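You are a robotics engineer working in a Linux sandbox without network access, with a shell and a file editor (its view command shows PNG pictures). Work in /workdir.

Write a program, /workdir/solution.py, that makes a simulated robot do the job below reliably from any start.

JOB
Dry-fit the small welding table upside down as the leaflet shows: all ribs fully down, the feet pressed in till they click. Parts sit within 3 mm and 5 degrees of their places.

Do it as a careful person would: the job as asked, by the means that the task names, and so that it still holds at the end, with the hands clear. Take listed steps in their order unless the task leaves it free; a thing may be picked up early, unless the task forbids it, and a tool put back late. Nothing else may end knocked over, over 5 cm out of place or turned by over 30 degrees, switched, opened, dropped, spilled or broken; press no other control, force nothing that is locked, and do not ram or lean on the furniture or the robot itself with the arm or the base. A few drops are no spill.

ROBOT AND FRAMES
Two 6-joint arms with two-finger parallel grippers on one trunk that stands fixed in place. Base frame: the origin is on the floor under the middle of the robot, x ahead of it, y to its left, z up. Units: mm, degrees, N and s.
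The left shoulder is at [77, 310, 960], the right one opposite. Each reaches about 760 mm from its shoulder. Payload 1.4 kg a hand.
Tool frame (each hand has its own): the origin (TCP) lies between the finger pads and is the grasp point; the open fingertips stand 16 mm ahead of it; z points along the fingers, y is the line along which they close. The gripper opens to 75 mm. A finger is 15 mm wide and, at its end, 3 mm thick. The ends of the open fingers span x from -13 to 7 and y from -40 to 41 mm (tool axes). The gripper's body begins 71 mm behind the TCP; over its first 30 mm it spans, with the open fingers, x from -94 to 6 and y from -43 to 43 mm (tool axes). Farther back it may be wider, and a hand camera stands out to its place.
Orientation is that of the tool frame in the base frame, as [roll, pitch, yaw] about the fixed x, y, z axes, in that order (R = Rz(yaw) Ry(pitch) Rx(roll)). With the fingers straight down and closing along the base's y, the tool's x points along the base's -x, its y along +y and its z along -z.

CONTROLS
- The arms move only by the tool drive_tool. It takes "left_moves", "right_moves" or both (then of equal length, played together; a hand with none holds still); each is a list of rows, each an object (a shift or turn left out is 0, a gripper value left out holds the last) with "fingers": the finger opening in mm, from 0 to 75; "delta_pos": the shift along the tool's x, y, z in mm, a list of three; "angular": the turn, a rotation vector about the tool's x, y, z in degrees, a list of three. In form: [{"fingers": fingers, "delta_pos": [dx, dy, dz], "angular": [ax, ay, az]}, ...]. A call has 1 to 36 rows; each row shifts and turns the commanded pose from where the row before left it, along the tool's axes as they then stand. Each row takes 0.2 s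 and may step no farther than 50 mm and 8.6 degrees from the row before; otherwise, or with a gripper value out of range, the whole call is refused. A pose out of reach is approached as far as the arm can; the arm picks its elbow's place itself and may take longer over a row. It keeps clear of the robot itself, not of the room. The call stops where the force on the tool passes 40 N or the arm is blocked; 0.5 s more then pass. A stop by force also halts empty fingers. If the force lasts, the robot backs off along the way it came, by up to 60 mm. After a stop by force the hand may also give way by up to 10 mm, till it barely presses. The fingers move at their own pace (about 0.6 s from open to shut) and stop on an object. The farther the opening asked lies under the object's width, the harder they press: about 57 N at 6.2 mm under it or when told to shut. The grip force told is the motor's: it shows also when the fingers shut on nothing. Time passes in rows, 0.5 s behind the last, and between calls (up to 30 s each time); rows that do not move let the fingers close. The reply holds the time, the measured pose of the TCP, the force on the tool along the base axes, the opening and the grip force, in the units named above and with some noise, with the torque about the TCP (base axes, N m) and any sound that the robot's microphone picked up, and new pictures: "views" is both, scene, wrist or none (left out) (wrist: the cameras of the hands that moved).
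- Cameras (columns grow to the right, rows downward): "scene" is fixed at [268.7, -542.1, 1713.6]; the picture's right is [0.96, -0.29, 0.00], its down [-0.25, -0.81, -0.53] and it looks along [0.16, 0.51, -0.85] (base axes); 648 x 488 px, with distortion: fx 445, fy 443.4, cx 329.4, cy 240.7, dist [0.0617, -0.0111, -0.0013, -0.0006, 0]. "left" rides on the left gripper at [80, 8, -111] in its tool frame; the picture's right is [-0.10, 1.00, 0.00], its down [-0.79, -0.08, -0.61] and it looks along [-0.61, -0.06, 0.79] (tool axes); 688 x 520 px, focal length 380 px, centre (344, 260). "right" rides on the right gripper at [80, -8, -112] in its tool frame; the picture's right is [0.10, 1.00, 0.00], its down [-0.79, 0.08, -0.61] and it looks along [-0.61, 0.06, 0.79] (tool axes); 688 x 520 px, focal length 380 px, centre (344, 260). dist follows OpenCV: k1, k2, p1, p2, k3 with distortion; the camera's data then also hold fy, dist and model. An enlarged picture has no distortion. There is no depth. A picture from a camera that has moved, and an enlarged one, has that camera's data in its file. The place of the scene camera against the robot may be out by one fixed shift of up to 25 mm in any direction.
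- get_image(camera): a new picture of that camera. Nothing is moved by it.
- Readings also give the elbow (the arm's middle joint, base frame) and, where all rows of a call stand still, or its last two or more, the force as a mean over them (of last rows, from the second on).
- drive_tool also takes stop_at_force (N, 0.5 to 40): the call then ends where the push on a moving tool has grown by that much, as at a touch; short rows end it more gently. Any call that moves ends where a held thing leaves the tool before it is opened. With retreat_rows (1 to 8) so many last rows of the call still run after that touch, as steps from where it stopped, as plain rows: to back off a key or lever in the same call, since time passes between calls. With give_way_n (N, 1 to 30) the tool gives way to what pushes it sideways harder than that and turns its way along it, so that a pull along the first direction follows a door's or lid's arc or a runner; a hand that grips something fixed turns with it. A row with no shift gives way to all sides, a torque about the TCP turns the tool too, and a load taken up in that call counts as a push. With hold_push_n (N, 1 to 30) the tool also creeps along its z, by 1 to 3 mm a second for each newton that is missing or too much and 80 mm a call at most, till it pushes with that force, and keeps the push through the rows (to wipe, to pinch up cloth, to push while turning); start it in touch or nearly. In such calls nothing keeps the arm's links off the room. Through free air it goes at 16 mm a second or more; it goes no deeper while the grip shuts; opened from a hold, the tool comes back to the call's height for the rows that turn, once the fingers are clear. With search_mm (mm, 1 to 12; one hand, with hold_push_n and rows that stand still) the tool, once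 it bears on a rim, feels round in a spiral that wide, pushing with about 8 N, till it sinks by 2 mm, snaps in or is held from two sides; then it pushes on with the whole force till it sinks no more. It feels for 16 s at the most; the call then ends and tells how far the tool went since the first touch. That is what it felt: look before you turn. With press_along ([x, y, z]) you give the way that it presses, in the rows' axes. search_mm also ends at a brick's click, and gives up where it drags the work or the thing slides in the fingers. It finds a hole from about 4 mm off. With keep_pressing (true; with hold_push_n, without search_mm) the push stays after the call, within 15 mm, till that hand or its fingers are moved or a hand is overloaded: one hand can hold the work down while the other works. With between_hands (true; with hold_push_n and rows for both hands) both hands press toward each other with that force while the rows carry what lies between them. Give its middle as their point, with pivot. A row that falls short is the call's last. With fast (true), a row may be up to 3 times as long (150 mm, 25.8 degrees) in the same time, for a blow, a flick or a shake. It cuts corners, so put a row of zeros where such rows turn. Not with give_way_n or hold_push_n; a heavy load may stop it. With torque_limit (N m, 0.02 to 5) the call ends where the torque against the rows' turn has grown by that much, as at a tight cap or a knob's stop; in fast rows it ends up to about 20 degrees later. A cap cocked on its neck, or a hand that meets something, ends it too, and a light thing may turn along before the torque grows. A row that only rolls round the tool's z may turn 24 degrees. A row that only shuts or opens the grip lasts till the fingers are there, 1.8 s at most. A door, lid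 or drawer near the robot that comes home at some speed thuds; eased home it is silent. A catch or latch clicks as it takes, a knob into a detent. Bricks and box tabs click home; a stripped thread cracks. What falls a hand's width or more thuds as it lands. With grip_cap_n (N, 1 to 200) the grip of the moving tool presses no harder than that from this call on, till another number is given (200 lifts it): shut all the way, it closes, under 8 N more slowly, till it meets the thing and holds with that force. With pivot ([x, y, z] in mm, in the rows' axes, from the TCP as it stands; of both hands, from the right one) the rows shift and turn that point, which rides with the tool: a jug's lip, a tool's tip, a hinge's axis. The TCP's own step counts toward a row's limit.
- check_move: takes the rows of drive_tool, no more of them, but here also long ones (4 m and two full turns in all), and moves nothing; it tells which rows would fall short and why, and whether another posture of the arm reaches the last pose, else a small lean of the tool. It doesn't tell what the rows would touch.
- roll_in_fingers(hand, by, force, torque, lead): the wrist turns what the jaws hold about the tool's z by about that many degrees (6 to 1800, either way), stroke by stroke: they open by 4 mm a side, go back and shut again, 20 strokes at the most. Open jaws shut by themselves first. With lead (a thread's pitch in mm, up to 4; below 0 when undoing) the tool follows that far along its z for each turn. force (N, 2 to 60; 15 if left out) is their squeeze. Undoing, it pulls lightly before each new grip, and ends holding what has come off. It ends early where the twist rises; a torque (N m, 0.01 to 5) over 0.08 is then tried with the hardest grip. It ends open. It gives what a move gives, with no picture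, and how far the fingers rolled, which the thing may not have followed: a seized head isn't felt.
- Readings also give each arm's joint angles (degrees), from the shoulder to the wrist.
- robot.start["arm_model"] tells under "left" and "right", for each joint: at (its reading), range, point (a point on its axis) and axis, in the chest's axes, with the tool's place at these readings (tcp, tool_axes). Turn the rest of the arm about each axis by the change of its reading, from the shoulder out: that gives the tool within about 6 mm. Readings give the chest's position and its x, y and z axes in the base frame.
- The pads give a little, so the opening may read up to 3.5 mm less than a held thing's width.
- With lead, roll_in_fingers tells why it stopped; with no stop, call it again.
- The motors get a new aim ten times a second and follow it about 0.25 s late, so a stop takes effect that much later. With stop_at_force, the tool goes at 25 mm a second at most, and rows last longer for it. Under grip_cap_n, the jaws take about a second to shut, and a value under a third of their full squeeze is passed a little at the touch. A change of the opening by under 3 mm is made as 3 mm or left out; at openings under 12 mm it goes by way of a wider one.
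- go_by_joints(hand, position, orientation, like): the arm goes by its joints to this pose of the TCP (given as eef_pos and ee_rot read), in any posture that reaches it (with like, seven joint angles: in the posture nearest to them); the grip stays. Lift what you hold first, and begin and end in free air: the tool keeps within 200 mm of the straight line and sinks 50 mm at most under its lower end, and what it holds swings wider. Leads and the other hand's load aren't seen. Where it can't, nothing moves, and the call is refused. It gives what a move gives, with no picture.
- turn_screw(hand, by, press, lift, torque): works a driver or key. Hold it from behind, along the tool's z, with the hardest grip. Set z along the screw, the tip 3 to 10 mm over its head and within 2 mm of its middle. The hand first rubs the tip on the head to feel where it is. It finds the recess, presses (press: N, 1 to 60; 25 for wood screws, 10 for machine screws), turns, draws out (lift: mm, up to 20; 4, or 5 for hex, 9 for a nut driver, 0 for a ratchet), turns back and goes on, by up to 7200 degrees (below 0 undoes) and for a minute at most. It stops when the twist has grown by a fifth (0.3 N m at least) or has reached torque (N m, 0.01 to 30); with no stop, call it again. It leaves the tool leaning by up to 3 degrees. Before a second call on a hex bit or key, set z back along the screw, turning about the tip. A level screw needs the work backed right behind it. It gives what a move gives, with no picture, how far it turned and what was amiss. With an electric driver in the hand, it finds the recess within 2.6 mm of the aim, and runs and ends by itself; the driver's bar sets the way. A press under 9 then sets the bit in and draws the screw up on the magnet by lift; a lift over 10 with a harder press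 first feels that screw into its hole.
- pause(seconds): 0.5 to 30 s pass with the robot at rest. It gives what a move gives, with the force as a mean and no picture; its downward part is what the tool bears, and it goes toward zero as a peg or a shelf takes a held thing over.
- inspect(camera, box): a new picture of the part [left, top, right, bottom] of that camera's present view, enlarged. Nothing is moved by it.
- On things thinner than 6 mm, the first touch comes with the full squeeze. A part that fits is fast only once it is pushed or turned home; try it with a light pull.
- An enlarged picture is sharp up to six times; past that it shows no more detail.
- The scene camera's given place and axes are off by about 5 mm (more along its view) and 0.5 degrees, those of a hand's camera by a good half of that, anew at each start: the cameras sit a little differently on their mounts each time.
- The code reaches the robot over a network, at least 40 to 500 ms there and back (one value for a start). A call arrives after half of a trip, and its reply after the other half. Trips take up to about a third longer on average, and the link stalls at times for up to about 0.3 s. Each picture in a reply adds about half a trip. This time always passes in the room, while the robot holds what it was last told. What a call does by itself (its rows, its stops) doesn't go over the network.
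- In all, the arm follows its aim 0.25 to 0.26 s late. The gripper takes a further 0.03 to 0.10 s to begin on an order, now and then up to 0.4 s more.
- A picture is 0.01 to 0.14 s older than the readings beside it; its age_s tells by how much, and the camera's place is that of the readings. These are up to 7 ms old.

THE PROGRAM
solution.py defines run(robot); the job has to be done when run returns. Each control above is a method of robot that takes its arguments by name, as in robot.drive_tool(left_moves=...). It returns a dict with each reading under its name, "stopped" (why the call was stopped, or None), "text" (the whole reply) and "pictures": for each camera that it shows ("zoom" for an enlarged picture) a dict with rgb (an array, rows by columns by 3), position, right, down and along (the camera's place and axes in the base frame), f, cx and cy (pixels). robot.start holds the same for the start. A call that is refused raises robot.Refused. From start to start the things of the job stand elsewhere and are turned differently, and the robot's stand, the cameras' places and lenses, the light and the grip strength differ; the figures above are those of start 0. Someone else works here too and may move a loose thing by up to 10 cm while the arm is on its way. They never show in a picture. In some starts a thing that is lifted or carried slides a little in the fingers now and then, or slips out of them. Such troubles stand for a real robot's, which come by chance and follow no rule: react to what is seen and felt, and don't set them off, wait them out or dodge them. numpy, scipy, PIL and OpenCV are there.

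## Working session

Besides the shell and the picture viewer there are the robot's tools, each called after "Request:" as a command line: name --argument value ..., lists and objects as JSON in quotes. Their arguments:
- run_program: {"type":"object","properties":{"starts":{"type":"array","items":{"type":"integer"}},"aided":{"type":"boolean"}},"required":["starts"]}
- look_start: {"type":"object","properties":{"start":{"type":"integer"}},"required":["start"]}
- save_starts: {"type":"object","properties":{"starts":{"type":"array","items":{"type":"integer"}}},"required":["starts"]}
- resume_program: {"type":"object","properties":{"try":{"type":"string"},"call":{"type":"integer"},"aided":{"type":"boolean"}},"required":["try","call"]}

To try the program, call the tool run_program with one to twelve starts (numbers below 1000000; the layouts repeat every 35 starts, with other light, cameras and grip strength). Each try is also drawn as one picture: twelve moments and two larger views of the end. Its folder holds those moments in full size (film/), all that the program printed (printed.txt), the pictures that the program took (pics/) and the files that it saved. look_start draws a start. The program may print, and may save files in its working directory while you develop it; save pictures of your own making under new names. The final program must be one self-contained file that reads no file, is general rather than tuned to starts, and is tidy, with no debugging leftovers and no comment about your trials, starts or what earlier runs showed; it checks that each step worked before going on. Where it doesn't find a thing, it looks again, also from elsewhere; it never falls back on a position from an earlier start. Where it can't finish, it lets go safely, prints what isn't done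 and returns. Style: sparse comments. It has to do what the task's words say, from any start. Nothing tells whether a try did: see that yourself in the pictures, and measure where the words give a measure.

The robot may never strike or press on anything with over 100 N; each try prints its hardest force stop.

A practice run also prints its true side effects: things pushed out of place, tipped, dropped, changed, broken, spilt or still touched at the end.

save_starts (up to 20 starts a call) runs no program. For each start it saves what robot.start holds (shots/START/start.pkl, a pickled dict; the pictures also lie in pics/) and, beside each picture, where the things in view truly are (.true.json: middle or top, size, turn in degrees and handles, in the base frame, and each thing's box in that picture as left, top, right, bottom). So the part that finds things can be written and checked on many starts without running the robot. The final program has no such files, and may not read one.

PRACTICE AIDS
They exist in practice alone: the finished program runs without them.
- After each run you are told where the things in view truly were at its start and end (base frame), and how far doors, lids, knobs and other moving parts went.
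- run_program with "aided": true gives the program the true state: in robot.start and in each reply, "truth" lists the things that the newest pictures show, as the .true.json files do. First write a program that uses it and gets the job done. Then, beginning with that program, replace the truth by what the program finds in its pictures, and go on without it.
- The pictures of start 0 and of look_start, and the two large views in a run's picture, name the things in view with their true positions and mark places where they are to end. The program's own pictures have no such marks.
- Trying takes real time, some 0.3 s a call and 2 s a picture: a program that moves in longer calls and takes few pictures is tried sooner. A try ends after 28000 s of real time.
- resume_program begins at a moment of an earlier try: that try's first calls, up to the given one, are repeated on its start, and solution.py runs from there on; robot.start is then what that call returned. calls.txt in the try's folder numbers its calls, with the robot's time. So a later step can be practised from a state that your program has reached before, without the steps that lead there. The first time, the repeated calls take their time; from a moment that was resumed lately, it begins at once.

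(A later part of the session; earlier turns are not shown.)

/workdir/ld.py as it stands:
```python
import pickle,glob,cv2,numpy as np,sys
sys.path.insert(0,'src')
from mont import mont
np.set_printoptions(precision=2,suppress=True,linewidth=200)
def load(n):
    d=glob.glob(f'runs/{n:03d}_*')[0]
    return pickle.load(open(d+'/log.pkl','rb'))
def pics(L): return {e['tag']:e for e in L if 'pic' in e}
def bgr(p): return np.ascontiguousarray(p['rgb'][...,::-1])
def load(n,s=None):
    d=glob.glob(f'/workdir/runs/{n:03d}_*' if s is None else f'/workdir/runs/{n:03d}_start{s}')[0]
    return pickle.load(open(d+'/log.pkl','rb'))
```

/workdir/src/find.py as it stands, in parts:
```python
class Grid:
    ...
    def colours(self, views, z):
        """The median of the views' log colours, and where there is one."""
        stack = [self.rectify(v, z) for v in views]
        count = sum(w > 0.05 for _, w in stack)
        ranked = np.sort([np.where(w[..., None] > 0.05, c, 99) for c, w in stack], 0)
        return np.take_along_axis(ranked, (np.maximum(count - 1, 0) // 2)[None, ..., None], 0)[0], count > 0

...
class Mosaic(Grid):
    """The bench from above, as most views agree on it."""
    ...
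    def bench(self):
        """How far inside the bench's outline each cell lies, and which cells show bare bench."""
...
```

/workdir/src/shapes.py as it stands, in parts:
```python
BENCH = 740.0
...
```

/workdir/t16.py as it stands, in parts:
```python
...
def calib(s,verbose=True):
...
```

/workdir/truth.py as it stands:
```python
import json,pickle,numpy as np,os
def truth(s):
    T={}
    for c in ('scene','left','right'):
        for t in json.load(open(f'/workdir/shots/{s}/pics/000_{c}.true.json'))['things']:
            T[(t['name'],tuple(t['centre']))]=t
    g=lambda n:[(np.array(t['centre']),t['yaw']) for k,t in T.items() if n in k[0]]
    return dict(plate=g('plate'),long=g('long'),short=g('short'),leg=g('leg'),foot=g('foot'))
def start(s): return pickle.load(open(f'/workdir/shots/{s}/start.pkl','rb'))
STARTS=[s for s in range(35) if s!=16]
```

```bash
cd /workdir; cat t30.py | head -30; cat > t54.py <<'E'
from dev import *
from t30 import scene as load_scene
ims=[]
for s in [x for x in range(35) if x!=16]:
    S,A=load_scene(s); m=S.mosaic
    im=np.dstack([np.clip((m.light-m.usual)*80+128,0,255).astype(np.uint8)]*3)
    im[...,2]=np.where(S.bare,np.minimum(im[...,2].astype(int)+60,255),im[...,2])
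    cv2.drawContours(im,cv2.findContours((S.inside>0).astype(np.uint8),cv2.RETR_LIST,cv2.CHAIN_APPROX_SIMPLE)[0],-1,(0,255,0),1)
    im=np.ascontiguousarray(im[::-1,::-1]); cv2.putText(im,str(s),(5,20),0,.7,(0,255,255),2); ims.append(cv2.resize(im,None,fx=.8,fy=.8,interpolation=cv2.INTER_AREA))
ims+= [ims[0]*0]
cv2.imwrite('v/m.png',np.vstack([np.hstack(ims[i:i+5]) for i in range(0,35,5)]))
E
python t54.py | tail -3
```

```text
from dev import *
def scene(s):
    pT,loose,fixed,inside,bare,th=pickle.load(open(f'sc/{s}.pkl','rb')); S=Scene(); S.plate=Part('plate',pT); S.loose=[Part(*x) for x in loose]; S.fixed=[Part(*x) for x in fixed]
    S.mosaic=Grid((100, -768), (1000, 768), 4.0); S.inside,S.bare=inside,bare; st=start(s); A=[]
    for h,(t,P) in zip(('left','right'),th): m=Model(st,h); m.hand=h; m.theta,m.P=t,P; A.append(m)
    return S,A
if __name__=='__main__':
  for s in [int(a) for a in sys.argv[1:]] or STARTS:
    S,A=scene(s); t0=time.time(); plan=plan_slide(S,A); t1=time.time(); out=f'{s}: {np.round(NOTES[-1][1:])} '
    if plan:
        B=in_the_way(S,plan[3]); out+=f"{plan[0].hand[0]} {np.round(plan[3][:2,3]-S.plate.T[:2,3])} {rotv(inv(S.plate.T)@plan[3])[2]:.0f} {[p.kind for p in B]} "; S.plate.T=plan[3]
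        for p in B: p.T=shifted(p.T,(0,0,0))
    for name,slots in STEPS:
        way=KINDS[name]; out+='| '
        for i in sorted(slots,key=lambda i:-(S.plate.T@way.places[i])[0,3]):
            while True:
                hop=next_hop(S,A,[p for p in S.loose if p.kind==name],S.plate.T@way.places[i])
                if hop is None: out+='XX '; break
                out+=hop.arm.hand[0]
                if hop.final: S.loose.remove(hop.part); S.fitted.append(Part(name,way.places[i],parent=S.plate)); out+='%.0f '%hop.cost; break
                hop.part.T=hop.target
    print(out,'%.0f+%.0fs'%(t1-t0,time.time()-t1),flush=True)Traceback (most recent call last):
  File "/workdir/t54.py", line 6, in <module>
    im=np.dstack([np.clip((m.light-m.usual)*80+128,0,255).astype(np.uint8)]*3)
                           ^^^^^^^
AttributeError: 'Grid' object has no attribute 'light'
```

```bash
cd /workdir; cat t16.py | head -40; grep -n "def survey" -A14 dev.py; ls sc | head -3; grep -l "sc/" t*.py
```

```text
from dev import *
def tyaw(T): return np.degrees(np.arctan2(T[1,0],T[0,0]))
def calib(s,verbose=True):
    L=survey(s); st=start(s); A={}; V=[]
    for h in ('left','right'):
        es=[e for e in L if e['h']==h]; m=Model(st,h); A[h]=m
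        m0=inv(read_pose(st,h))@campose(st['pictures'][h])
        closed={**es[1]['pic'],'rgb':np.median([e['pic']['rgb'] for e in es[1:6]],0).astype(np.uint8)}
        m.mount=true_mount(m0,[(closed,0),(es[0]['pic'],75)]); m.F=twist(m0@inv(m.mount))
        prev=m.solve(read_pose(st,h)); slack=np.zeros(6)
        for e in es:
            q=m.solve(read_pose(e['r'],h)); slack=np.clip(slack+(q-prev)/.3,-1,1); prev=q
            v=View(e['pic'],m.expect(Node(np.eye(4)),q,m.gravity(q),slack),m.mount,e['r'][h+'_finger_gap']); v.h=h; V.append(v)
    t0=time.time(); G=Mosaic(V).plates(); t1=time.time(); plate=Part('plate',G[0]); c,y=truth(s)['plate'][0]
    out=f"{s} guess err {G[0][:2,3]-c[:2]} {(tyaw(G[0])-y+90)%180-90:.1f} |"
    for h,m in A.items():
        vs=[v for v in V if v.h==h]; vs.sort(key=lambda v:-Edges(v,[plate],[]).weight.sum()); todo=vs; n=0
        for rnd in range(2):
            rest=[]
            for v in todo:
                m.expect(v.tool,*v.tool.reading)
                if Edges(v,[plate],[]).weight.sum()<25: continue
                share,count=fit([v],[plate],[v.tool])[0].match(); d=twist(inv(v.tool.T0)@v.tool.T); mh=d@np.linalg.solve(v.tool.cov,d)
                ok=share>(.8 if n==0 else .7) and count>(80 if n==0 else 25) and mh<30
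                if ok: m.learn(v.tool); n+=1; v.meas=(v.tool.T.copy(),v.tool.post.copy(),count)
                else: rest.append(v)
                if rnd==0: out+=f" {share:.2f}/{mh:.0f}{'' if ok else '!'}"
            todo=rest
        out+=' |'
        for v in vs: m.expect(v.tool,*v.tool.reading)
    if verbose: print(out,'%.1f %.1f'%(t1-t0,time.time()-t1))
    return A,V,plate
if __name__=='__main__':
    TH=[];F=[];MS=[]
    for s in STARTS:
        A,V,plate=calib(s,False); MS+=[(A[v.h],v.tool.reading,v.meas) for v in V if hasattr(v,'meas')]; TH+=[m.theta for m in A.values()]; F+=[m.F for m in A.values()]
    print(np.mean(TH,0),np.std(TH,0),np.mean(F[::2],0),np.mean(F[1::2],0),np.std(F,0),sep='\n')
    pickle.dump([(id(m),m.base,r,x) for m,r,x in MS],open('meas.pkl','wb'))
41:def survey(s): return [e for e in load(12 if s<12 else 13 if s<25 else 14,s) if 'pic' in e]
42-def note(*a): NOTES.append(a)
43-NOTES=[]
0.pkl
1.pkl
10.pkl
t29.py
t30.py
t46.py
```

```bash
cd /workdir; mkdir -p mo; cat > t54.py <<'E'
from dev import *
from t16 import calib
for s in eval(sys.argv[1]):
    if s==16: continue
    A,V,plate=calib(s,False); m=Mosaic(V); col,_=m.colours(V,BENCH+3)
    pickle.dump((m.__dict__,col),open(f'mo/{s}.pkl','wb'))
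E
(python t54.py "range(0,35,2)" &  python t54.py "range(1,35,2)"; wait); cat > t55.py <<'E'
from dev import *
ims=[]
for s in [x for x in range(35) if x!=16]:
    m=Mosaic.__new__(Mosaic); m.__dict__,col=pickle.load(open(f'mo/{s}.pkl','rb'))
    inside,bare=m.bench()
    im=np.ascontiguousarray(np.clip((np.exp(np.minimum(col,6))-12)*90/np.exp(m.usual),0,255).astype(np.uint8)[...,::-1])
    cv2.drawContours(im,cv2.findContours((inside>0).astype(np.uint8),cv2.RETR_LIST,cv2.CHAIN_APPROX_SIMPLE)[0],-1,(0,255,0),1)
    im=np.ascontiguousarray(im[::-1,::-1]); cv2.putText(im,str(s),(5,20),0,.7,(0,255,255),2); ims.append(cv2.resize(im,None,fx=.8,fy=.8,interpolation=cv2.INTER_AREA))
ims+= [ims[0]*0]
cv2.imwrite('v/m.png',np.vstack([np.hstack(ims[i:i+5]) for i in range(0,35,5)]))
E
python t55.py
```

```text
(no output)
```

View /workdir/v/m.png

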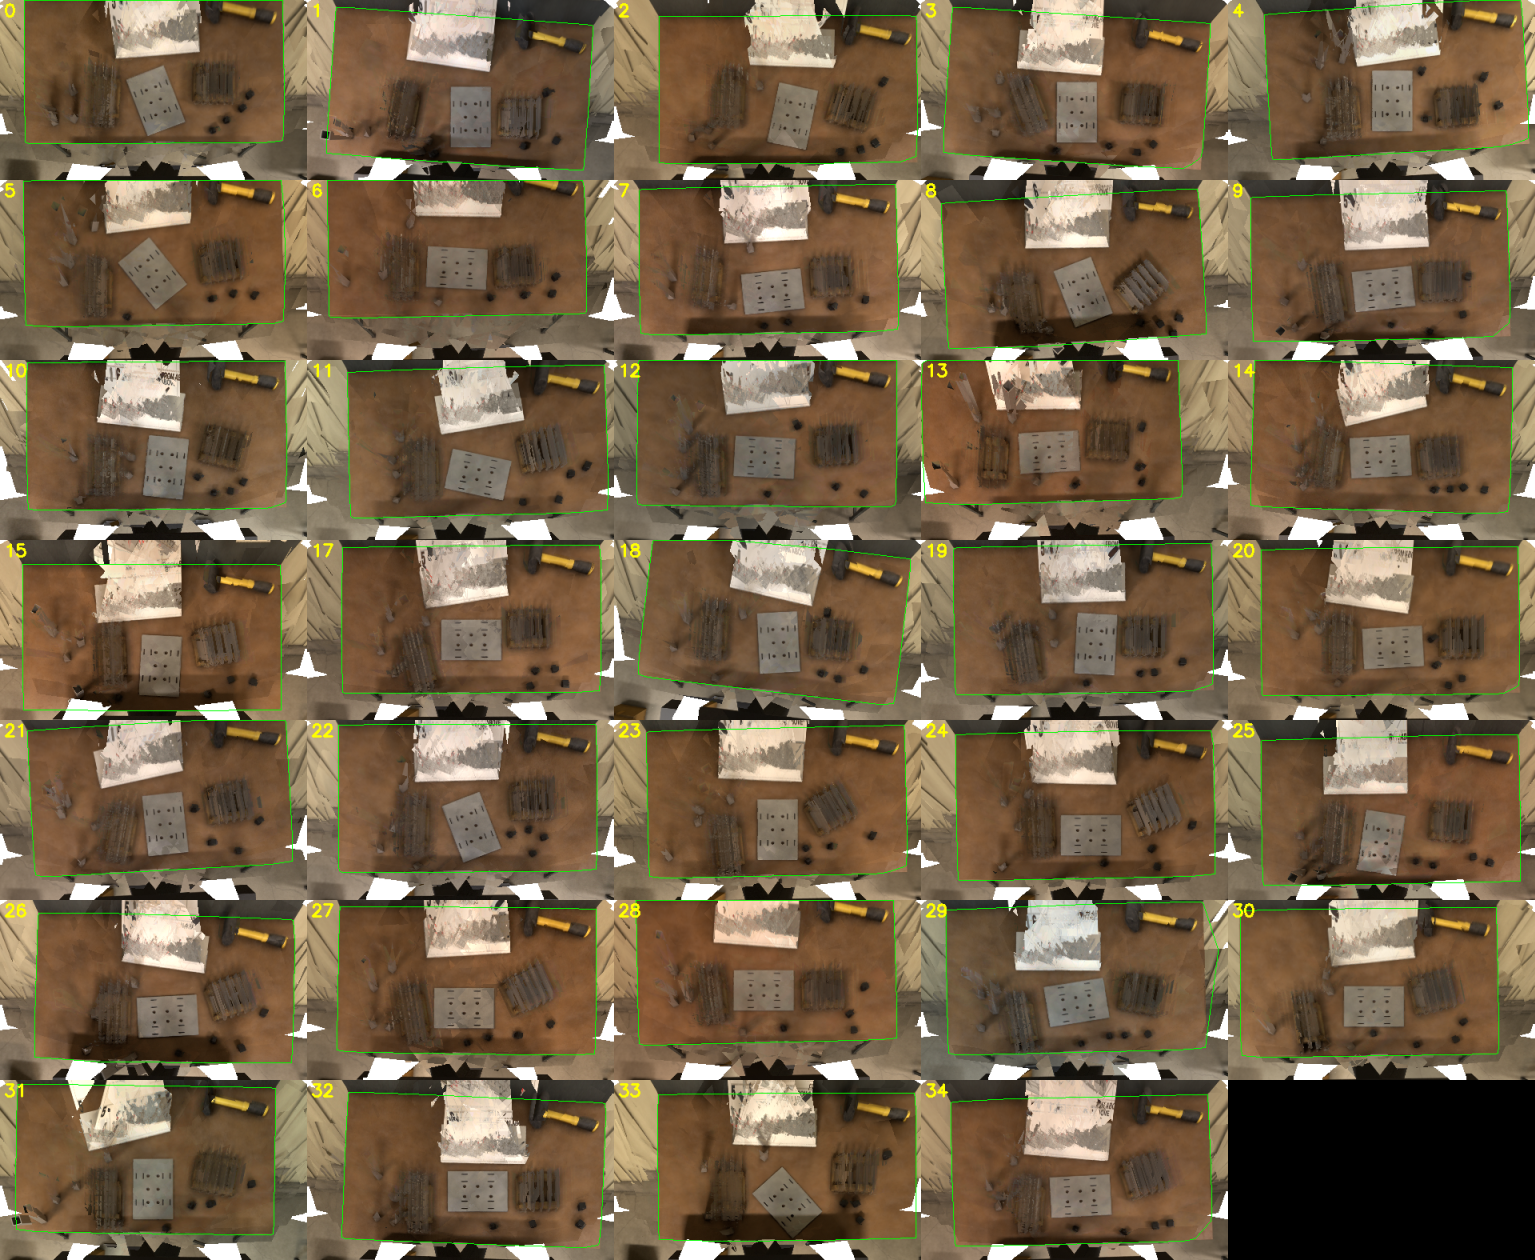

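Request:
run_program --starts '[64,65,66,67,68,69,70,71,72,73,74,75]'

```text
start 64: the program ran to its end; ended at 1664 s after 624 calls; force stops 0; side effects: none; picture: runs/036_start64/film.png
truly, at the start (base frame, mm): slotted table plate middle [483.0, -3.0, 743.0], turned -82.0 degrees; long tabbed rib middle [374.0, 328.0, 773.0], turned 8.0 degrees; long tabbed rib middle [379.0, 292.0, 773.0], turned 8.0 degrees; long tabbed rib middle [384.0, 257.0, 773.0], turned 8.0 degrees; long tabbed rib middle [389.0, 221.0, 773.0], turned 8.0 degrees; short cross rib middle [525.0, -235.0, 770.0], turned -12.0 degrees; short cross rib middle [517.0, -271.0, 770.0], turned -12.0 degrees; short cross rib middle [510.0, -306.0, 770.0], turned -12.0 degrees; short cross rib middle [503.0, -341.0, 770.0], turned -12.0 degrees; short cross rib middle [495.0, -376.0, 770.0], turned -12.0 degrees; short cross rib middle [488.0, -411.0, 770.0], turned -12.0 degrees; square tube leg middle [452.0, 405.0, 800.0], turned 7.0 degrees; square tube leg middle [365.0, 474.0, 800.0], turned 82.0 degrees; square tube leg middle [552.0, 393.0, 800.0], turned 90.0 degrees; square tube leg middle [531.0, 472.0, 800.0], turned -87.0 degrees; push-in foot middle [277.0, -23.0, 752.0], turned -163.0 degrees
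truly, at the end (base frame, mm): slotted table plate middle [479.0, -2.0, 743.0], turned -83.0 degrees; long tabbed rib middle [395.0, -13.0, 765.0], turned -83.0 degrees; long tabbed rib middle [430.0, -9.0, 765.0], turned -83.0 degrees; long tabbed rib middle [528.0, 4.0, 765.0], turned -83.0 degrees; long tabbed rib middle [563.0, 9.0, 765.0], turned -83.0 degrees; short cross rib middle [461.0, 132.0, 768.0], turned 8.0 degrees; short cross rib middle [466.0, 96.0, 768.0], turned 8.0 degrees; short cross rib middle [492.0, -100.0, 768.0], turned 8.0 degrees; short cross rib middle [496.0, -136.0, 768.0], turned 8.0 degrees; short cross rib middle [483.0, -35.0, 768.0], turned 8.0 degrees; short cross rib middle [475.0, 30.0, 768.0], turned 8.0 degrees; square tube leg middle [530.0, 123.0, 806.0], turned 7.0 degrees; square tube leg middle [561.0, -110.0, 806.0], turned -82.0 degrees; square tube leg middle [397.0, 105.0, 806.0], turned 98.0 degrees; square tube leg middle [428.0, -127.0, 806.0], turned 7.0 degrees; push-in foot middle [561.0, -110.0, 866.0], turned 98.0 degrees
The table is dry-fitted.

start 65: the program ran to its end; ended at 2142 s after 778 calls; force stops 0; side effects: none; picture: runs/036_start65/film.png
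truly, at the start (base frame, mm): slotted table plate middle [480.0, 26.0, 743.0], turned -91.0 degrees; long tabbed rib middle [385.0, 406.0, 773.0], turned 8.0 degrees; long tabbed rib middle [391.0, 370.0, 773.0], turned 8.0 degrees; long tabbed rib middle [396.0, 335.0, 773.0], turned 8.0 degrees; long tabbed rib middle [401.0, 299.0, 773.0], turned 8.0 degrees; short cross rib middle [519.0, -178.0, 770.0], turned 12.0 degrees; short cross rib middle [527.0, -214.0, 770.0], turned 12.0 degrees; short cross rib middle [534.0, -249.0, 770.0], turned 12.0 degrees; short cross rib middle [542.0, -284.0, 770.0], turned 12.0 degrees; short cross rib middle [549.0, -319.0, 770.0], turned 12.0 degrees; short cross rib middle [556.0, -355.0, 770.0], turned 12.0 degrees; square tube leg middle [282.0, 142.0, 800.0], turned 39.0 degrees; square tube leg middle [365.0, 539.0, 800.0], turned 66.0 degrees; square tube leg middle [637.0, 266.0, 800.0], turned -102.0 degrees; square tube leg middle [558.0, 242.0, 800.0], turned -84.0 degrees; push-in foot middle [285.0, -185.0, 752.0], turned 16.0 degrees
truly, at the end (base frame, mm): slotted table plate middle [373.0, -17.0, 743.0], turned -62.0 degrees; long tabbed rib middle [447.0, 24.0, 765.0], turned -62.0 degrees; long tabbed rib middle [416.0, 7.0, 765.0], turned -62.0 degrees; long tabbed rib middle [298.0, -58.0, 765.0], turned -62.0 degrees; long tabbed rib middle [329.0, -41.0, 765.0], turned -62.0 degrees; short cross rib middle [388.0, -46.0, 768.0], turned 29.0 degrees; short cross rib middle [357.0, 12.0, 768.0], turned 29.0 degrees; short cross rib middle [437.0, -136.0, 768.0], turned 29.0 degrees; short cross rib middle [420.0, -104.0, 768.0], turned 28.0 degrees; short cross rib middle [325.0, 70.0, 768.0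], turned 29.0 degrees; short cross rib middle [308.0, 102.0, 768.0], turned -151.0 degrees; square tube leg middle [488.0, -88.0, 806.0], turned 28.0 degrees; square tube leg middle [376.0, 118.0, 806.0], turned -62.0 degrees; square tube leg middle [258.0, 54.0, 806.0], turned -151.0 degrees; square tube leg middle [369.0, -152.0, 806.0], turned -151.0 degrees; push-in foot middle [369.0, -152.0, 866.0], turned -61.0 degrees
The table is dry-fitted.

start 66: the program ran to its end; ended at 1836 s after 664 calls; force stops 0; side effects: none; picture: runs/036_start66/film.png
truly, at the start (base frame, mm): slotted table plate middle [455.0, 9.0, 743.0], turned -179.0 degrees; long tabbed rib middle [390.0, 292.0, 773.0], turned 0.0 degrees; long tabbed rib middle [389.0, 256.0, 773.0], turned 0.0 degrees; long tabbed rib middle [389.0, 220.0, 773.0], turned 0.0 degrees; long tabbed rib middle [389.0, 184.0, 773.0], turned 0.0 degrees; short cross rib middle [538.0, -208.0, 770.0], turned -10.0 degrees; short cross rib middle [532.0, -243.0, 770.0], turned -10.0 degrees; short cross rib middle [526.0, -279.0, 770.0], turned -10.0 degrees; short cross rib middle [519.0, -314.0, 770.0], turned -10.0 degrees; short cross rib middle [513.0, -350.0, 770.0], turned -10.0 degrees; short cross rib middle [507.0, -385.0, 770.0], turned -10.0 degrees; square tube leg middle [461.0, 390.0, 800.0], turned 176.0 degrees; square tube leg middle [292.0, 555.0, 800.0], turned -73.0 degrees; square tube leg middle [603.0, 237.0, 800.0], turned 118.0 degrees; square tube leg middle [391.0, 491.0, 800.0], turned 71.0 degrees; push-in foot middle [380.0, -274.0, 752.0], turned 106.0 degrees
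truly, at the end (base frame, mm): slotted table plate middle [374.0, 13.0, 743.0], turned -180.0 degrees; long tabbed rib middle [375.0, -36.0, 765.0], turned 0.0 degrees; long tabbed rib middle [375.0, -72.0, 765.0], turned 0.0 degrees; long tabbed rib middle [374.0, 62.0, 765.0], turned 0.0 degrees; long tabbed rib middle [374.0, 98.0, 765.0], turned 0.0 degrees; short cross rib middle [239.0, 12.0, 768.0], turned 90.0 degrees; short cross rib middle [275.0, 13.0, 768.0], turned 90.0 degrees; short cross rib middle [474.0, 14.0, 768.0], turned 90.0 degrees; short cross rib middle [510.0, 14.0, 768.0], turned 90.0 degrees; short cross rib middle [407.0, 13.0, 768.0], turned 90.0 degrees; short cross rib middle [341.0, 13.0, 768.0], turned 90.0 degrees; square tube leg middle [258.0, -54.0, 806.0], turned 90.0 degrees; square tube leg middle [492.0, 81.0, 806.0], turned -90.0 degrees; square tube leg middle [257.0, 79.0, 806.0], turned 0.0 degrees; square tube leg middle [492.0, -53.0, 806.0], turned 0.0 degrees; push-in foot middle [258.0, -54.0, 866.0], turned 180.0 degrees
The table is dry-fitted.

start 67: the program ran to its end; ended at 1524 s after 596 calls; force stops 0; side effects: none; picture: runs/036_start67/film.png
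truly, at the start (base frame, mm): slotted table plate middle [451.0, -72.0, 743.0], turned -88.0 degrees; long tabbed rib middle [372.0, 275.0, 773.0], turned 2.0 degrees; long tabbed rib middle [373.0, 239.0, 773.0], turned 2.0 degrees; long tabbed rib middle [374.0, 203.0, 773.0], turned 2.0 degrees; long tabbed rib middle [375.0, 167.0, 773.0], turned 2.0 degrees; short cross rib middle [447.0, -279.0, 770.0], turned 4.0 degrees; short cross rib middle [449.0, -315.0, 770.0], turned 4.0 degrees; short cross rib middle [451.0, -351.0, 770.0], turned 4.0 degrees; short cross rib middle [453.0, -386.0, 770.0], turned 4.0 degrees; short cross rib middle [456.0, -422.0, 770.0], turned 4.0 degrees; short cross rib middle [458.0, -458.0, 770.0], turned 4.0 degrees; square tube leg middle [399.0, 339.0, 800.0], turned 167.0 degrees; square tube leg middle [279.0, 342.0, 800.0], turned 45.0 degrees; square tube leg middle [298.0, 426.0, 800.0], turned 34.0 degrees; square tube leg middle [509.0, 426.0, 800.0], turned 137.0 degrees; push-in foot middle [390.0, -589.0, 752.0], turned -168.0 degrees
truly, at the end (base frame, mm): slotted table plate middle [449.0, -72.0, 743.0], turned -88.0 degrees; long tabbed rib middle [364.0, -76.0, 765.0], turned -88.0 degrees; long tabbed rib middle [400.0, -74.0, 765.0], turned -88.0 degrees; long tabbed rib middle [498.0, -70.0, 765.0], turned -88.0 degrees; long tabbed rib middle [534.0, -69.0, 765.0], turned 92.0 degrees; short cross rib middle [450.0, -105.0, 768.0], turned 3.0 degrees; short cross rib middle [447.0, -40.0, 768.0], turned 2.0 degrees; short cross rib middle [454.0, -207.0, 768.0], turned 2.0 degrees; short cross rib middle [452.0, -171.0, 768.0], turned 2.0 degrees; short cross rib middle [445.0, 27.0, 768.0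], turned 2.0 degrees; short cross rib middle [443.0, 63.0, 768.0], turned 2.0 degrees; square tube leg middle [511.0, 48.0, 806.0], turned -178.0 degrees; square tube leg middle [520.0, -187.0, 806.0], turned 2.0 degrees; square tube leg middle [377.0, 42.0, 806.0], turned 2.0 degrees; square tube leg middle [386.0, -192.0, 806.0], turned 2.0 degrees; push-in foot middle [377.0, 42.0, 866.0], turned -87.0 degrees
The table is dry-fitted.

start 68: the program ran to its end; ended at 1638 s after 640 calls; force stops 0; side effects: none; picture: runs/036_start68/film.png
truly, at the start (base frame, mm): slotted table plate middle [376.0, -98.0, 743.0], turned -139.0 degrees; long tabbed rib middle [425.0, 235.0, 773.0], turned 1.0 degrees; long tabbed rib middle [426.0, 199.0, 773.0], turned 1.0 degrees; long tabbed rib middle [426.0, 163.0, 773.0], turned 1.0 degrees; long tabbed rib middle [427.0, 127.0, 773.0], turned 1.0 degrees; short cross rib middle [510.0, -337.0, 770.0], turned -3.0 degrees; short cross rib middle [509.0, -373.0, 770.0], turned -3.0 degrees; short cross rib middle [507.0, -409.0, 770.0], turned -3.0 degrees; short cross rib middle [505.0, -445.0, 770.0], turned -3.0 degrees; short cross rib middle [504.0, -481.0, 770.0], turned -3.0 degrees; short cross rib middle [502.0, -517.0, 770.0], turned -3.0 degrees; square tube leg middle [234.0, 189.0, 800.0], turned -69.0 degrees; square tube leg middle [547.0, 318.0, 800.0], turned -176.0 degrees; square tube leg middle [308.0, 300.0, 800.0], turned 0.0 degrees; square tube leg middle [604.0, 16.0, 800.0], turned 54.0 degrees; push-in foot middle [365.0, -438.0, 752.0], turned 31.0 degrees
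truly, at the end (base frame, mm): slotted table plate middle [339.0, -69.0, 743.0], turned -96.0 degrees; long tabbed rib middle [423.0, -78.0, 765.0], turned -96.0 degrees; long tabbed rib middle [388.0, -74.0, 765.0], turned -96.0 degrees; long tabbed rib middle [290.0, -65.0, 765.0], turned -96.0 degrees; long tabbed rib middle [254.0, -61.0, 765.0], turned -96.0 degrees; short cross rib middle [335.0, -102.0, 768.0], turned -6.0 degrees; short cross rib middle [342.0, -36.0, 768.0], turned -6.0 degrees; short cross rib middle [352.0, 65.0, 768.0], turned -6.0 degrees; short cross rib middle [348.0, 29.0, 768.0], turned -6.0 degrees; short cross rib middle [329.0, -168.0, 768.0], turned -6.0 degrees; short cross rib middle [325.0, -204.0, 768.0], turned -6.0 degrees; square tube leg middle [417.0, 40.0, 806.0], turned -96.0 degrees; square tube leg middle [260.0, -180.0, 806.0], turned 85.0 degrees; square tube leg middle [283.0, 53.0, 806.0], turned -6.0 degrees; square tube leg middle [394.0, -193.0, 806.0], turned 84.0 degrees; push-in foot middle [417.0, 40.0, 866.0], turned 174.0 degrees
The table is dry-fitted.

start 69: the program ran to its end; ended at 1594 s after 616 calls; force stops 0; side effects: none; picture: runs/036_start69/film.png
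truly, at the start (base frame, mm): slotted table plate middle [426.0, -41.0, 743.0], turned -89.0 degrees; long tabbed rib middle [387.0, 267.0, 773.0], turned -6.0 degrees; long tabbed rib middle [383.0, 231.0, 773.0], turned -6.0 degrees; long tabbed rib middle [379.0, 195.0, 773.0], turned -6.0 degrees; long tabbed rib middle [375.0, 160.0, 773.0], turned -6.0 degrees; short cross rib middle [484.0, -271.0, 770.0], turned 16.0 degrees; short cross rib middle [494.0, -306.0, 770.0], turned 16.0 degrees; short cross rib middle [503.0, -341.0, 770.0], turned 16.0 degrees; short cross rib middle [513.0, -375.0, 770.0], turned 16.0 degrees; short cross rib middle [523.0, -410.0, 770.0], turned 16.0 degrees; short cross rib middle [532.0, -445.0, 770.0], turned 16.0 degrees; square tube leg middle [434.0, 351.0, 800.0], turned 108.0 degrees; square tube leg middle [483.0, 414.0, 800.0], turned -84.0 degrees; square tube leg middle [383.0, 371.0, 800.0], turned 97.0 degrees; square tube leg middle [607.0, 288.0, 800.0], turned -82.0 degrees; push-in foot middle [275.0, -480.0, 752.0], turned -1.0 degrees
truly, at the end (base frame, mm): slotted table plate middle [425.0, -41.0, 743.0], turned -89.0 degrees; long tabbed rib middle [339.0, -43.0, 765.0], turned -89.0 degrees; long tabbed rib middle [375.0, -43.0, 765.0], turned -89.0 degrees; long tabbed rib middle [474.0, -40.0, 765.0], turned -89.0 degrees; long tabbed rib middle [509.0, -39.0, 765.0], turned -89.0 degrees; short cross rib middle [423.0, -8.0, 768.0], turned 1.0 degrees; short cross rib middle [425.0, -74.0, 768.0], turned 1.0 degrees; short cross rib middle [421.0, 94.0, 768.0], turned 1.0 degrees; short cross rib middle [422.0, 58.0, 768.0], turned 2.0 degrees; short cross rib middle [426.0, -140.0,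 768.0], turned 1.0 degrees; short cross rib middle [427.0, -176.0, 768.0], turned 1.0 degrees; square tube leg middle [354.0, 74.0, 806.0], turned 92.0 degrees; square tube leg middle [360.0, -160.0, 806.0], turned -179.0 degrees; square tube leg middle [489.0, 78.0, 806.0], turned 91.0 degrees; square tube leg middle [494.0, -157.0, 806.0], turned -179.0 degrees; push-in foot middle [494.0, -157.0, 866.0], turned 91.0 degrees
The table is dry-fitted.

start 70: the program ran to its end; ended at 1704 s after 666 calls; force stops 0; side effects: none; picture: runs/036_start70/film.png
truly, at the start (base frame, mm): slotted table plate middle [494.0, -7.0, 743.0], turned -159.0 degrees; long tabbed rib middle [504.0, 297.0, 773.0], turned -3.0 degrees; long tabbed rib middle [502.0, 261.0, 773.0], turned -3.0 degrees; long tabbed rib middle [500.0, 225.0, 773.0], turned -3.0 degrees; long tabbed rib middle [498.0, 189.0, 773.0], turned -3.0 degrees; short cross rib middle [567.0, -210.0, 770.0], turned -1.0 degrees; short cross rib middle [567.0, -246.0, 770.0], turned -1.0 degrees; short cross rib middle [566.0, -282.0, 770.0], turned -1.0 degrees; short cross rib middle [566.0, -318.0, 770.0], turned -1.0 degrees; short cross rib middle [566.0, -354.0, 770.0], turned -1.0 degrees; short cross rib middle [565.0, -390.0, 770.0], turned -1.0 degrees; square tube leg middle [540.0, 405.0, 800.0], turned -153.0 degrees; square tube leg middle [402.0, 399.0, 800.0], turned 58.0 degrees; square tube leg middle [448.0, 510.0, 800.0], turned 64.0 degrees; square tube leg middle [390.0, 496.0, 800.0], turned 113.0 degrees; push-in foot middle [343.0, -293.0, 752.0], turned -155.0 degrees
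truly, at the end (base frame, mm): slotted table plate middle [437.0, -34.0, 743.0], turned 172.0 degrees; long tabbed rib middle [449.0, 50.0, 765.0], turned -8.0 degrees; long tabbed rib middle [444.0, 14.0, 765.0], turned -8.0 degrees; long tabbed rib middle [430.0, -83.0, 765.0], turned -8.0 degrees; long tabbed rib middle [424.0, -119.0, 765.0], turned -8.0 degrees; short cross rib middle [303.0, -15.0, 768.0], turned 81.0 degrees; short cross rib middle [571.0, -54.0, 768.0], turned 81.0 degrees; short cross rib middle [470.0, -40.0, 768.0], turned 81.0 degrees; short cross rib middle [404.0, -30.0, 768.0], turned 81.0 degrees; short cross rib middle [535.0, -49.0, 768.0], turned 81.0 degrees; short cross rib middle [339.0, -20.0, 768.0], turned 82.0 degrees; square tube leg middle [543.0, -118.0, 806.0], turned 172.0 degrees; square tube leg middle [563.0, 14.0, 806.0], turned -9.0 degrees; square tube leg middle [311.0, -84.0, 806.0], turned -98.0 degrees; square tube leg middle [331.0, 49.0, 806.0], turned 81.0 degrees; push-in foot middle [331.0, 49.0, 866.0], turned -9.0 degrees
The table is dry-fitted.

start 71: the program ran to its end; ended at 3669 s after 1457 calls; force stops 0; side effects: none; picture: runs/036_start71/film.png
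truly, at the start (base frame, mm): slotted table plate middle [421.0, -62.0, 743.0], turned -176.0 degrees; long tabbed rib middle [423.0, 329.0, 773.0], turned -8.0 degrees; long tabbed rib middle [418.0, 293.0, 773.0], turned -8.0 degrees; long tabbed rib middle [414.0, 257.0, 773.0], turned -8.0 degrees; long tabbed rib middle [409.0, 221.0, 773.0], turned -8.0 degrees; short cross rib middle [417.0, -214.0, 770.0], turned 2.0 degrees; short cross rib middle [419.0, -250.0, 770.0], turned 2.0 degrees; short cross rib middle [420.0, -286.0, 770.0], turned 2.0 degrees; short cross rib middle [421.0, -322.0, 770.0], turned 2.0 degrees; short cross rib middle [423.0, -357.0, 770.0], turned 2.0 degrees; short cross rib middle [424.0, -393.0, 770.0], turned 2.0 degrees; square tube leg middle [303.0, 448.0, 800.0], turned -100.0 degrees; square tube leg middle [289.0, 139.0, 800.0], turned -22.0 degrees; square tube leg middle [231.0, 172.0, 800.0], turned -163.0 degrees; square tube leg middle [286.0, 534.0, 800.0], turned -6.0 degrees; push-in foot middle [560.0, -427.0, 752.0], turned 27.0 degrees
truly, at the end (base frame, mm): slotted table plate middle [419.0, -60.0, 743.0], turned -176.0 degrees; long tabbed rib middle [425.0, -144.0, 765.0], turned 4.0 degrees; long tabbed rib middle [413.0, 25.0, 765.0], turned 4.0 degrees; long tabbed rib middle [415.0, -10.0, 765.0], turned 4.0 degrees; long tabbed rib middle [422.0, -109.0, 765.0], turned 4.0 degrees; short cross rib middle [284.0, -69.0, 768.0], turned 94.0 degrees; short cross rib middle [320.0, -67.0, 768.0], turned 94.0 degrees; short cross rib middle [386.0, -62.0, 768.0], turned 94.0 degrees; short cross rib middle [452.0, -57.0, 768.0], turned 94.0 degrees; short cross rib middle [518.0, -52.0, 768.0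], turned 94.0 degrees; short cross rib middle [553.0, -50.0, 768.0], turned 94.0 degrees; square tube leg middle [540.0, -118.0, 806.0], turned -86.0 degrees; square tube leg middle [307.0, -135.0, 806.0], turned 95.0 degrees; square tube leg middle [609.0, 1.0, 758.0], turned 4.0 degrees; push-in foot middle [391.0, 160.0, 752.0], turned -58.0 degrees; push-in foot middle [393.0, 450.0, 752.0], turned 60.0 degrees
Not fitted: 3 x foot (a part does not go in)
                  ~~^~~
ZeroDivisionError: division by zero

start 72: the program ran to its end; ended at 1478 s after 573 calls; force stops 0; side effects: none; picture: runs/036_start72/film.png
truly, at the start (base frame, mm): slotted table plate middle [425.0, -123.0, 743.0], turned 168.0 degrees; long tabbed rib middle [507.0, 244.0, 773.0], turned -3.0 degrees; long tabbed rib middle [505.0, 208.0, 773.0], turned -3.0 degrees; long tabbed rib middle [503.0, 172.0, 773.0], turned -3.0 degrees; long tabbed rib middle [502.0, 136.0, 773.0], turned -3.0 degrees; short cross rib middle [479.0, -320.0, 770.0], turned -16.0 degrees; short cross rib middle [469.0, -355.0, 770.0], turned -16.0 degrees; short cross rib middle [459.0, -389.0, 770.0], turned -16.0 degrees; short cross rib middle [449.0, -424.0, 770.0], turned -16.0 degrees; short cross rib middle [438.0, -458.0, 770.0], turned -16.0 degrees; short cross rib middle [428.0, -493.0, 770.0], turned -16.0 degrees; square tube leg middle [355.0, 301.0, 800.0], turned -39.0 degrees; square tube leg middle [575.0, 41.0, 800.0], turned -84.0 degrees; square tube leg middle [316.0, 385.0, 800.0], turned -84.0 degrees; square tube leg middle [280.0, 285.0, 800.0], turned -50.0 degrees; push-in foot middle [285.0, -527.0, 752.0], turned -144.0 degrees
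truly, at the end (base frame, mm): slotted table plate middle [424.0, -119.0, 743.0], turned 168.0 degrees; long tabbed rib middle [441.0, -36.0, 765.0], turned -12.0 degrees; long tabbed rib middle [434.0, -71.0, 765.0], turned -12.0 degrees; long tabbed rib middle [414.0, -167.0, 765.0], turned -12.0 degrees; long tabbed rib middle [406.0, -202.0, 765.0], turned -12.0 degrees; short cross rib middle [521.0, -139.0, 768.0], turned 78.0 degrees; short cross rib middle [556.0, -147.0, 768.0], turned 78.0 degrees; short cross rib middle [456.0, -126.0, 768.0], turned 78.0 degrees; short cross rib middle [391.0, -112.0, 768.0], turned 78.0 degrees; short cross rib middle [327.0, -99.0, 768.0], turned 78.0 degrees; short cross rib middle [291.0, -91.0, 768.0], turned 78.0 degrees; square tube leg middle [524.0, -209.0, 806.0], turned -102.0 degrees; square tube leg middle [552.0, -77.0, 806.0], turned -102.0 degrees; square tube leg middle [322.0, -29.0, 806.0], turned 168.0 degrees; square tube leg middle [296.0, -160.0, 806.0], turned -102.0 degrees; push-in foot middle [524.0, -209.0, 866.0], turned -102.0 degrees
The table is dry-fitted.

start 73: the program ran to its end; ended at 1905 s after 683 calls; force stops 0; side effects: none; picture: runs/036_start73/film.png
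truly, at the start (base frame, mm): slotted table plate middle [438.0, -8.0, 743.0], turned 4.0 degrees; long tabbed rib middle [427.0, 281.0, 773.0], turned 24.0 degrees; long tabbed rib middle [441.0, 248.0, 773.0], turned 24.0 degrees; long tabbed rib middle [456.0, 215.0, 773.0], turned 24.0 degrees; long tabbed rib middle [470.0, 182.0, 773.0], turned 24.0 degrees; short cross rib middle [488.0, -242.0, 770.0], turned -2.0 degrees; short cross rib middle [486.0, -278.0, 770.0], turned -2.0 degrees; short cross rib middle [485.0, -314.0, 770.0], turned -2.0 degrees; short cross rib middle [484.0, -350.0, 770.0], turned -2.0 degrees; short cross rib middle [483.0, -386.0, 770.0], turned -2.0 degrees; short cross rib middle [482.0, -422.0, 770.0], turned -2.0 degrees; square tube leg middle [371.0, 482.0, 800.0], turned 94.0 degrees; square tube leg middle [570.0, 386.0, 800.0], turned 105.0 degrees; square tube leg middle [306.0, 388.0, 800.0], turned 80.0 degrees; square tube leg middle [402.0, 385.0, 800.0], turned -79.0 degrees; push-in foot middle [255.0, -328.0, 752.0], turned 90.0 degrees
truly, at the end (base frame, mm): slotted table plate middle [400.0, -34.0, 743.0], turned -24.0 degrees; long tabbed rib middle [435.0, 44.0, 765.0], turned -24.0 degrees; long tabbed rib middle [420.0, 11.0, 765.0], turned -24.0 degrees; long tabbed rib middle [380.0, -79.0, 765.0], turned -24.0 degrees; long tabbed rib middle [365.0, -112.0, 765.0], turned -24.0 degrees; short cross rib middle [524.0, -89.0, 768.0], turned 66.0 degrees; short cross rib middle [370.0, -20.0, 768.0], turned 66.0 degrees; short cross rib middle [430.0, -47.0, 768.0], turned 66.0 degrees; short cross rib middle [491.0, -74.0, 768.0], turned 66.0 degrees; short cross rib middle [310.0, 7.0, 768.0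], turned 66.0 degrees; short cross rib middle [277.0, 21.0, 768.0], turned 66.0 degrees; square tube leg middle [534.0, -21.0, 806.0], turned 66.0 degrees; square tube leg middle [266.0, -47.0, 806.0], turned 66.0 degrees; square tube leg middle [480.0, -143.0, 806.0], turned -24.0 degrees; square tube leg middle [320.0, 75.0, 806.0], turned -114.0 degrees; push-in foot middle [266.0, -47.0, 866.0], turned -114.0 degrees
The table is dry-fitted.

start 74: the program ran to its end; ended at 1489 s after 607 calls; force stops 0; side effects: none; picture: runs/036_start74/film.png
truly, at the start (base frame, mm): slotted table plate middle [494.0, -72.0, 743.0], turned 177.0 degrees; long tabbed rib middle [455.0, 216.0, 773.0], turned 0.0 degrees; long tabbed rib middle [455.0, 180.0, 773.0], turned 0.0 degrees; long tabbed rib middle [455.0, 144.0, 773.0], turned 0.0 degrees; long tabbed rib middle [455.0, 108.0, 773.0], turned 0.0 degrees; short cross rib middle [430.0, -296.0, 770.0], turned 2.0 degrees; short cross rib middle [431.0, -332.0, 770.0], turned 2.0 degrees; short cross rib middle [432.0, -368.0, 770.0], turned 2.0 degrees; short cross rib middle [434.0, -404.0, 770.0], turned 2.0 degrees; short cross rib middle [435.0, -440.0, 770.0], turned 2.0 degrees; short cross rib middle [436.0, -476.0, 770.0], turned 2.0 degrees; square tube leg middle [313.0, 286.0, 800.0], turned -13.0 degrees; square tube leg middle [533.0, 355.0, 800.0], turned -132.0 degrees; square tube leg middle [715.0, 167.0, 800.0], turned 160.0 degrees; square tube leg middle [696.0, 279.0, 800.0], turned -135.0 degrees; push-in foot middle [392.0, -232.0, 752.0], turned -98.0 degrees
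truly, at the end (base frame, mm): slotted table plate middle [377.0, -41.0, 743.0], turned 178.0 degrees; long tabbed rib middle [380.0, 43.0, 765.0], turned -2.0 degrees; long tabbed rib middle [378.0, 7.0, 765.0], turned -2.0 degrees; long tabbed rib middle [374.0, -91.0, 765.0], turned -2.0 degrees; long tabbed rib middle [373.0, -127.0, 765.0], turned -2.0 degrees; short cross rib middle [409.0, -43.0, 768.0], turned 88.0 degrees; short cross rib middle [343.0, -41.0, 768.0], turned 88.0 degrees; short cross rib middle [475.0, -46.0, 768.0], turned 87.0 degrees; short cross rib middle [511.0, -48.0, 768.0], turned 88.0 degrees; short cross rib middle [277.0, -38.0, 768.0], turned 88.0 degrees; short cross rib middle [241.0, -36.0, 768.0], turned 88.0 degrees; square tube leg middle [496.0, 20.0, 806.0], turned -93.0 degrees; square tube leg middle [490.0, -114.0, 806.0], turned 178.0 degrees; square tube leg middle [262.0, 30.0, 806.0], turned 88.0 degrees; square tube leg middle [256.0, -104.0, 806.0], turned 178.0 degrees; push-in foot middle [490.0, -114.0, 866.0], turned -92.0 degrees
The table is dry-fitted.

start 75: the program ran to its end; ended at 2506 s after 853 calls; force stops 0; side effects: none; picture: runs/036_start75/film.png
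truly, at the start (base frame, mm): slotted table plate middle [540.0, 7.0, 743.0], turned 38.0 degrees; long tabbed rib middle [465.0, 335.0, 773.0], turned -2.0 degrees; long tabbed rib middle [464.0, 300.0, 773.0], turned -2.0 degrees; long tabbed rib middle [462.0, 264.0, 773.0], turned -2.0 degrees; long tabbed rib middle [461.0, 228.0, 773.0], turned -2.0 degrees; short cross rib middle [566.0, -242.0, 770.0], turned 8.0 degrees; short cross rib middle [571.0, -277.0, 770.0], turned 8.0 degrees; short cross rib middle [575.0, -313.0, 770.0], turned 8.0 degrees; short cross rib middle [580.0, -349.0, 770.0], turned 8.0 degrees; short cross rib middle [585.0, -384.0, 770.0], turned 8.0 degrees; short cross rib middle [590.0, -420.0, 770.0], turned 8.0 degrees; square tube leg middle [592.0, 417.0, 800.0], turned -130.0 degrees; square tube leg middle [776.0, 294.0, 800.0], turned 97.0 degrees; square tube leg middle [502.0, 446.0, 800.0], turned 15.0 degrees; square tube leg middle [709.0, 399.0, 800.0], turned 153.0 degrees; push-in foot middle [324.0, 136.0, 752.0], turned -30.0 degrees
truly, at the end (base frame, mm): slotted table plate middle [416.0, -24.0, 743.0], turned -5.0 degrees; long tabbed rib middle [421.0, 25.0, 765.0], turned -5.0 degrees; long tabbed rib middle [424.0, 61.0, 765.0], turned -5.0 degrees; long tabbed rib middle [408.0, -108.0, 765.0], turned -5.0 degrees; long tabbed rib middle [412.0, -73.0, 765.0], turned -5.0 degrees; short cross rib middle [449.0, -27.0, 768.0], turned 84.0 degrees; short cross rib middle [383.0, -21.0, 768.0], turned 84.0 degrees; short cross rib middle [551.0, -37.0, 768.0], turned 85.0 degrees; short cross rib middle [515.0, -33.0, 768.0], turned 85.0 degrees; short cross rib middle [318.0, -14.0, 768.0], turned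 85.0 degrees; short cross rib middle [282.0, -11.0, 768.0], turned 84.0 degrees; square tube leg middle [526.0, -102.0, 806.0], turned 175.0 degrees; square tube leg middle [293.0, -80.0, 806.0], turned 174.0 degrees; square tube leg middle [539.0, 32.0, 806.0], turned -6.0 degrees; square tube leg middle [306.0, 54.0, 806.0], turned 85.0 degrees; push-in foot middle [539.0, 32.0, 866.0], turned 84.0 degrees
The table is dry-fitted.
```

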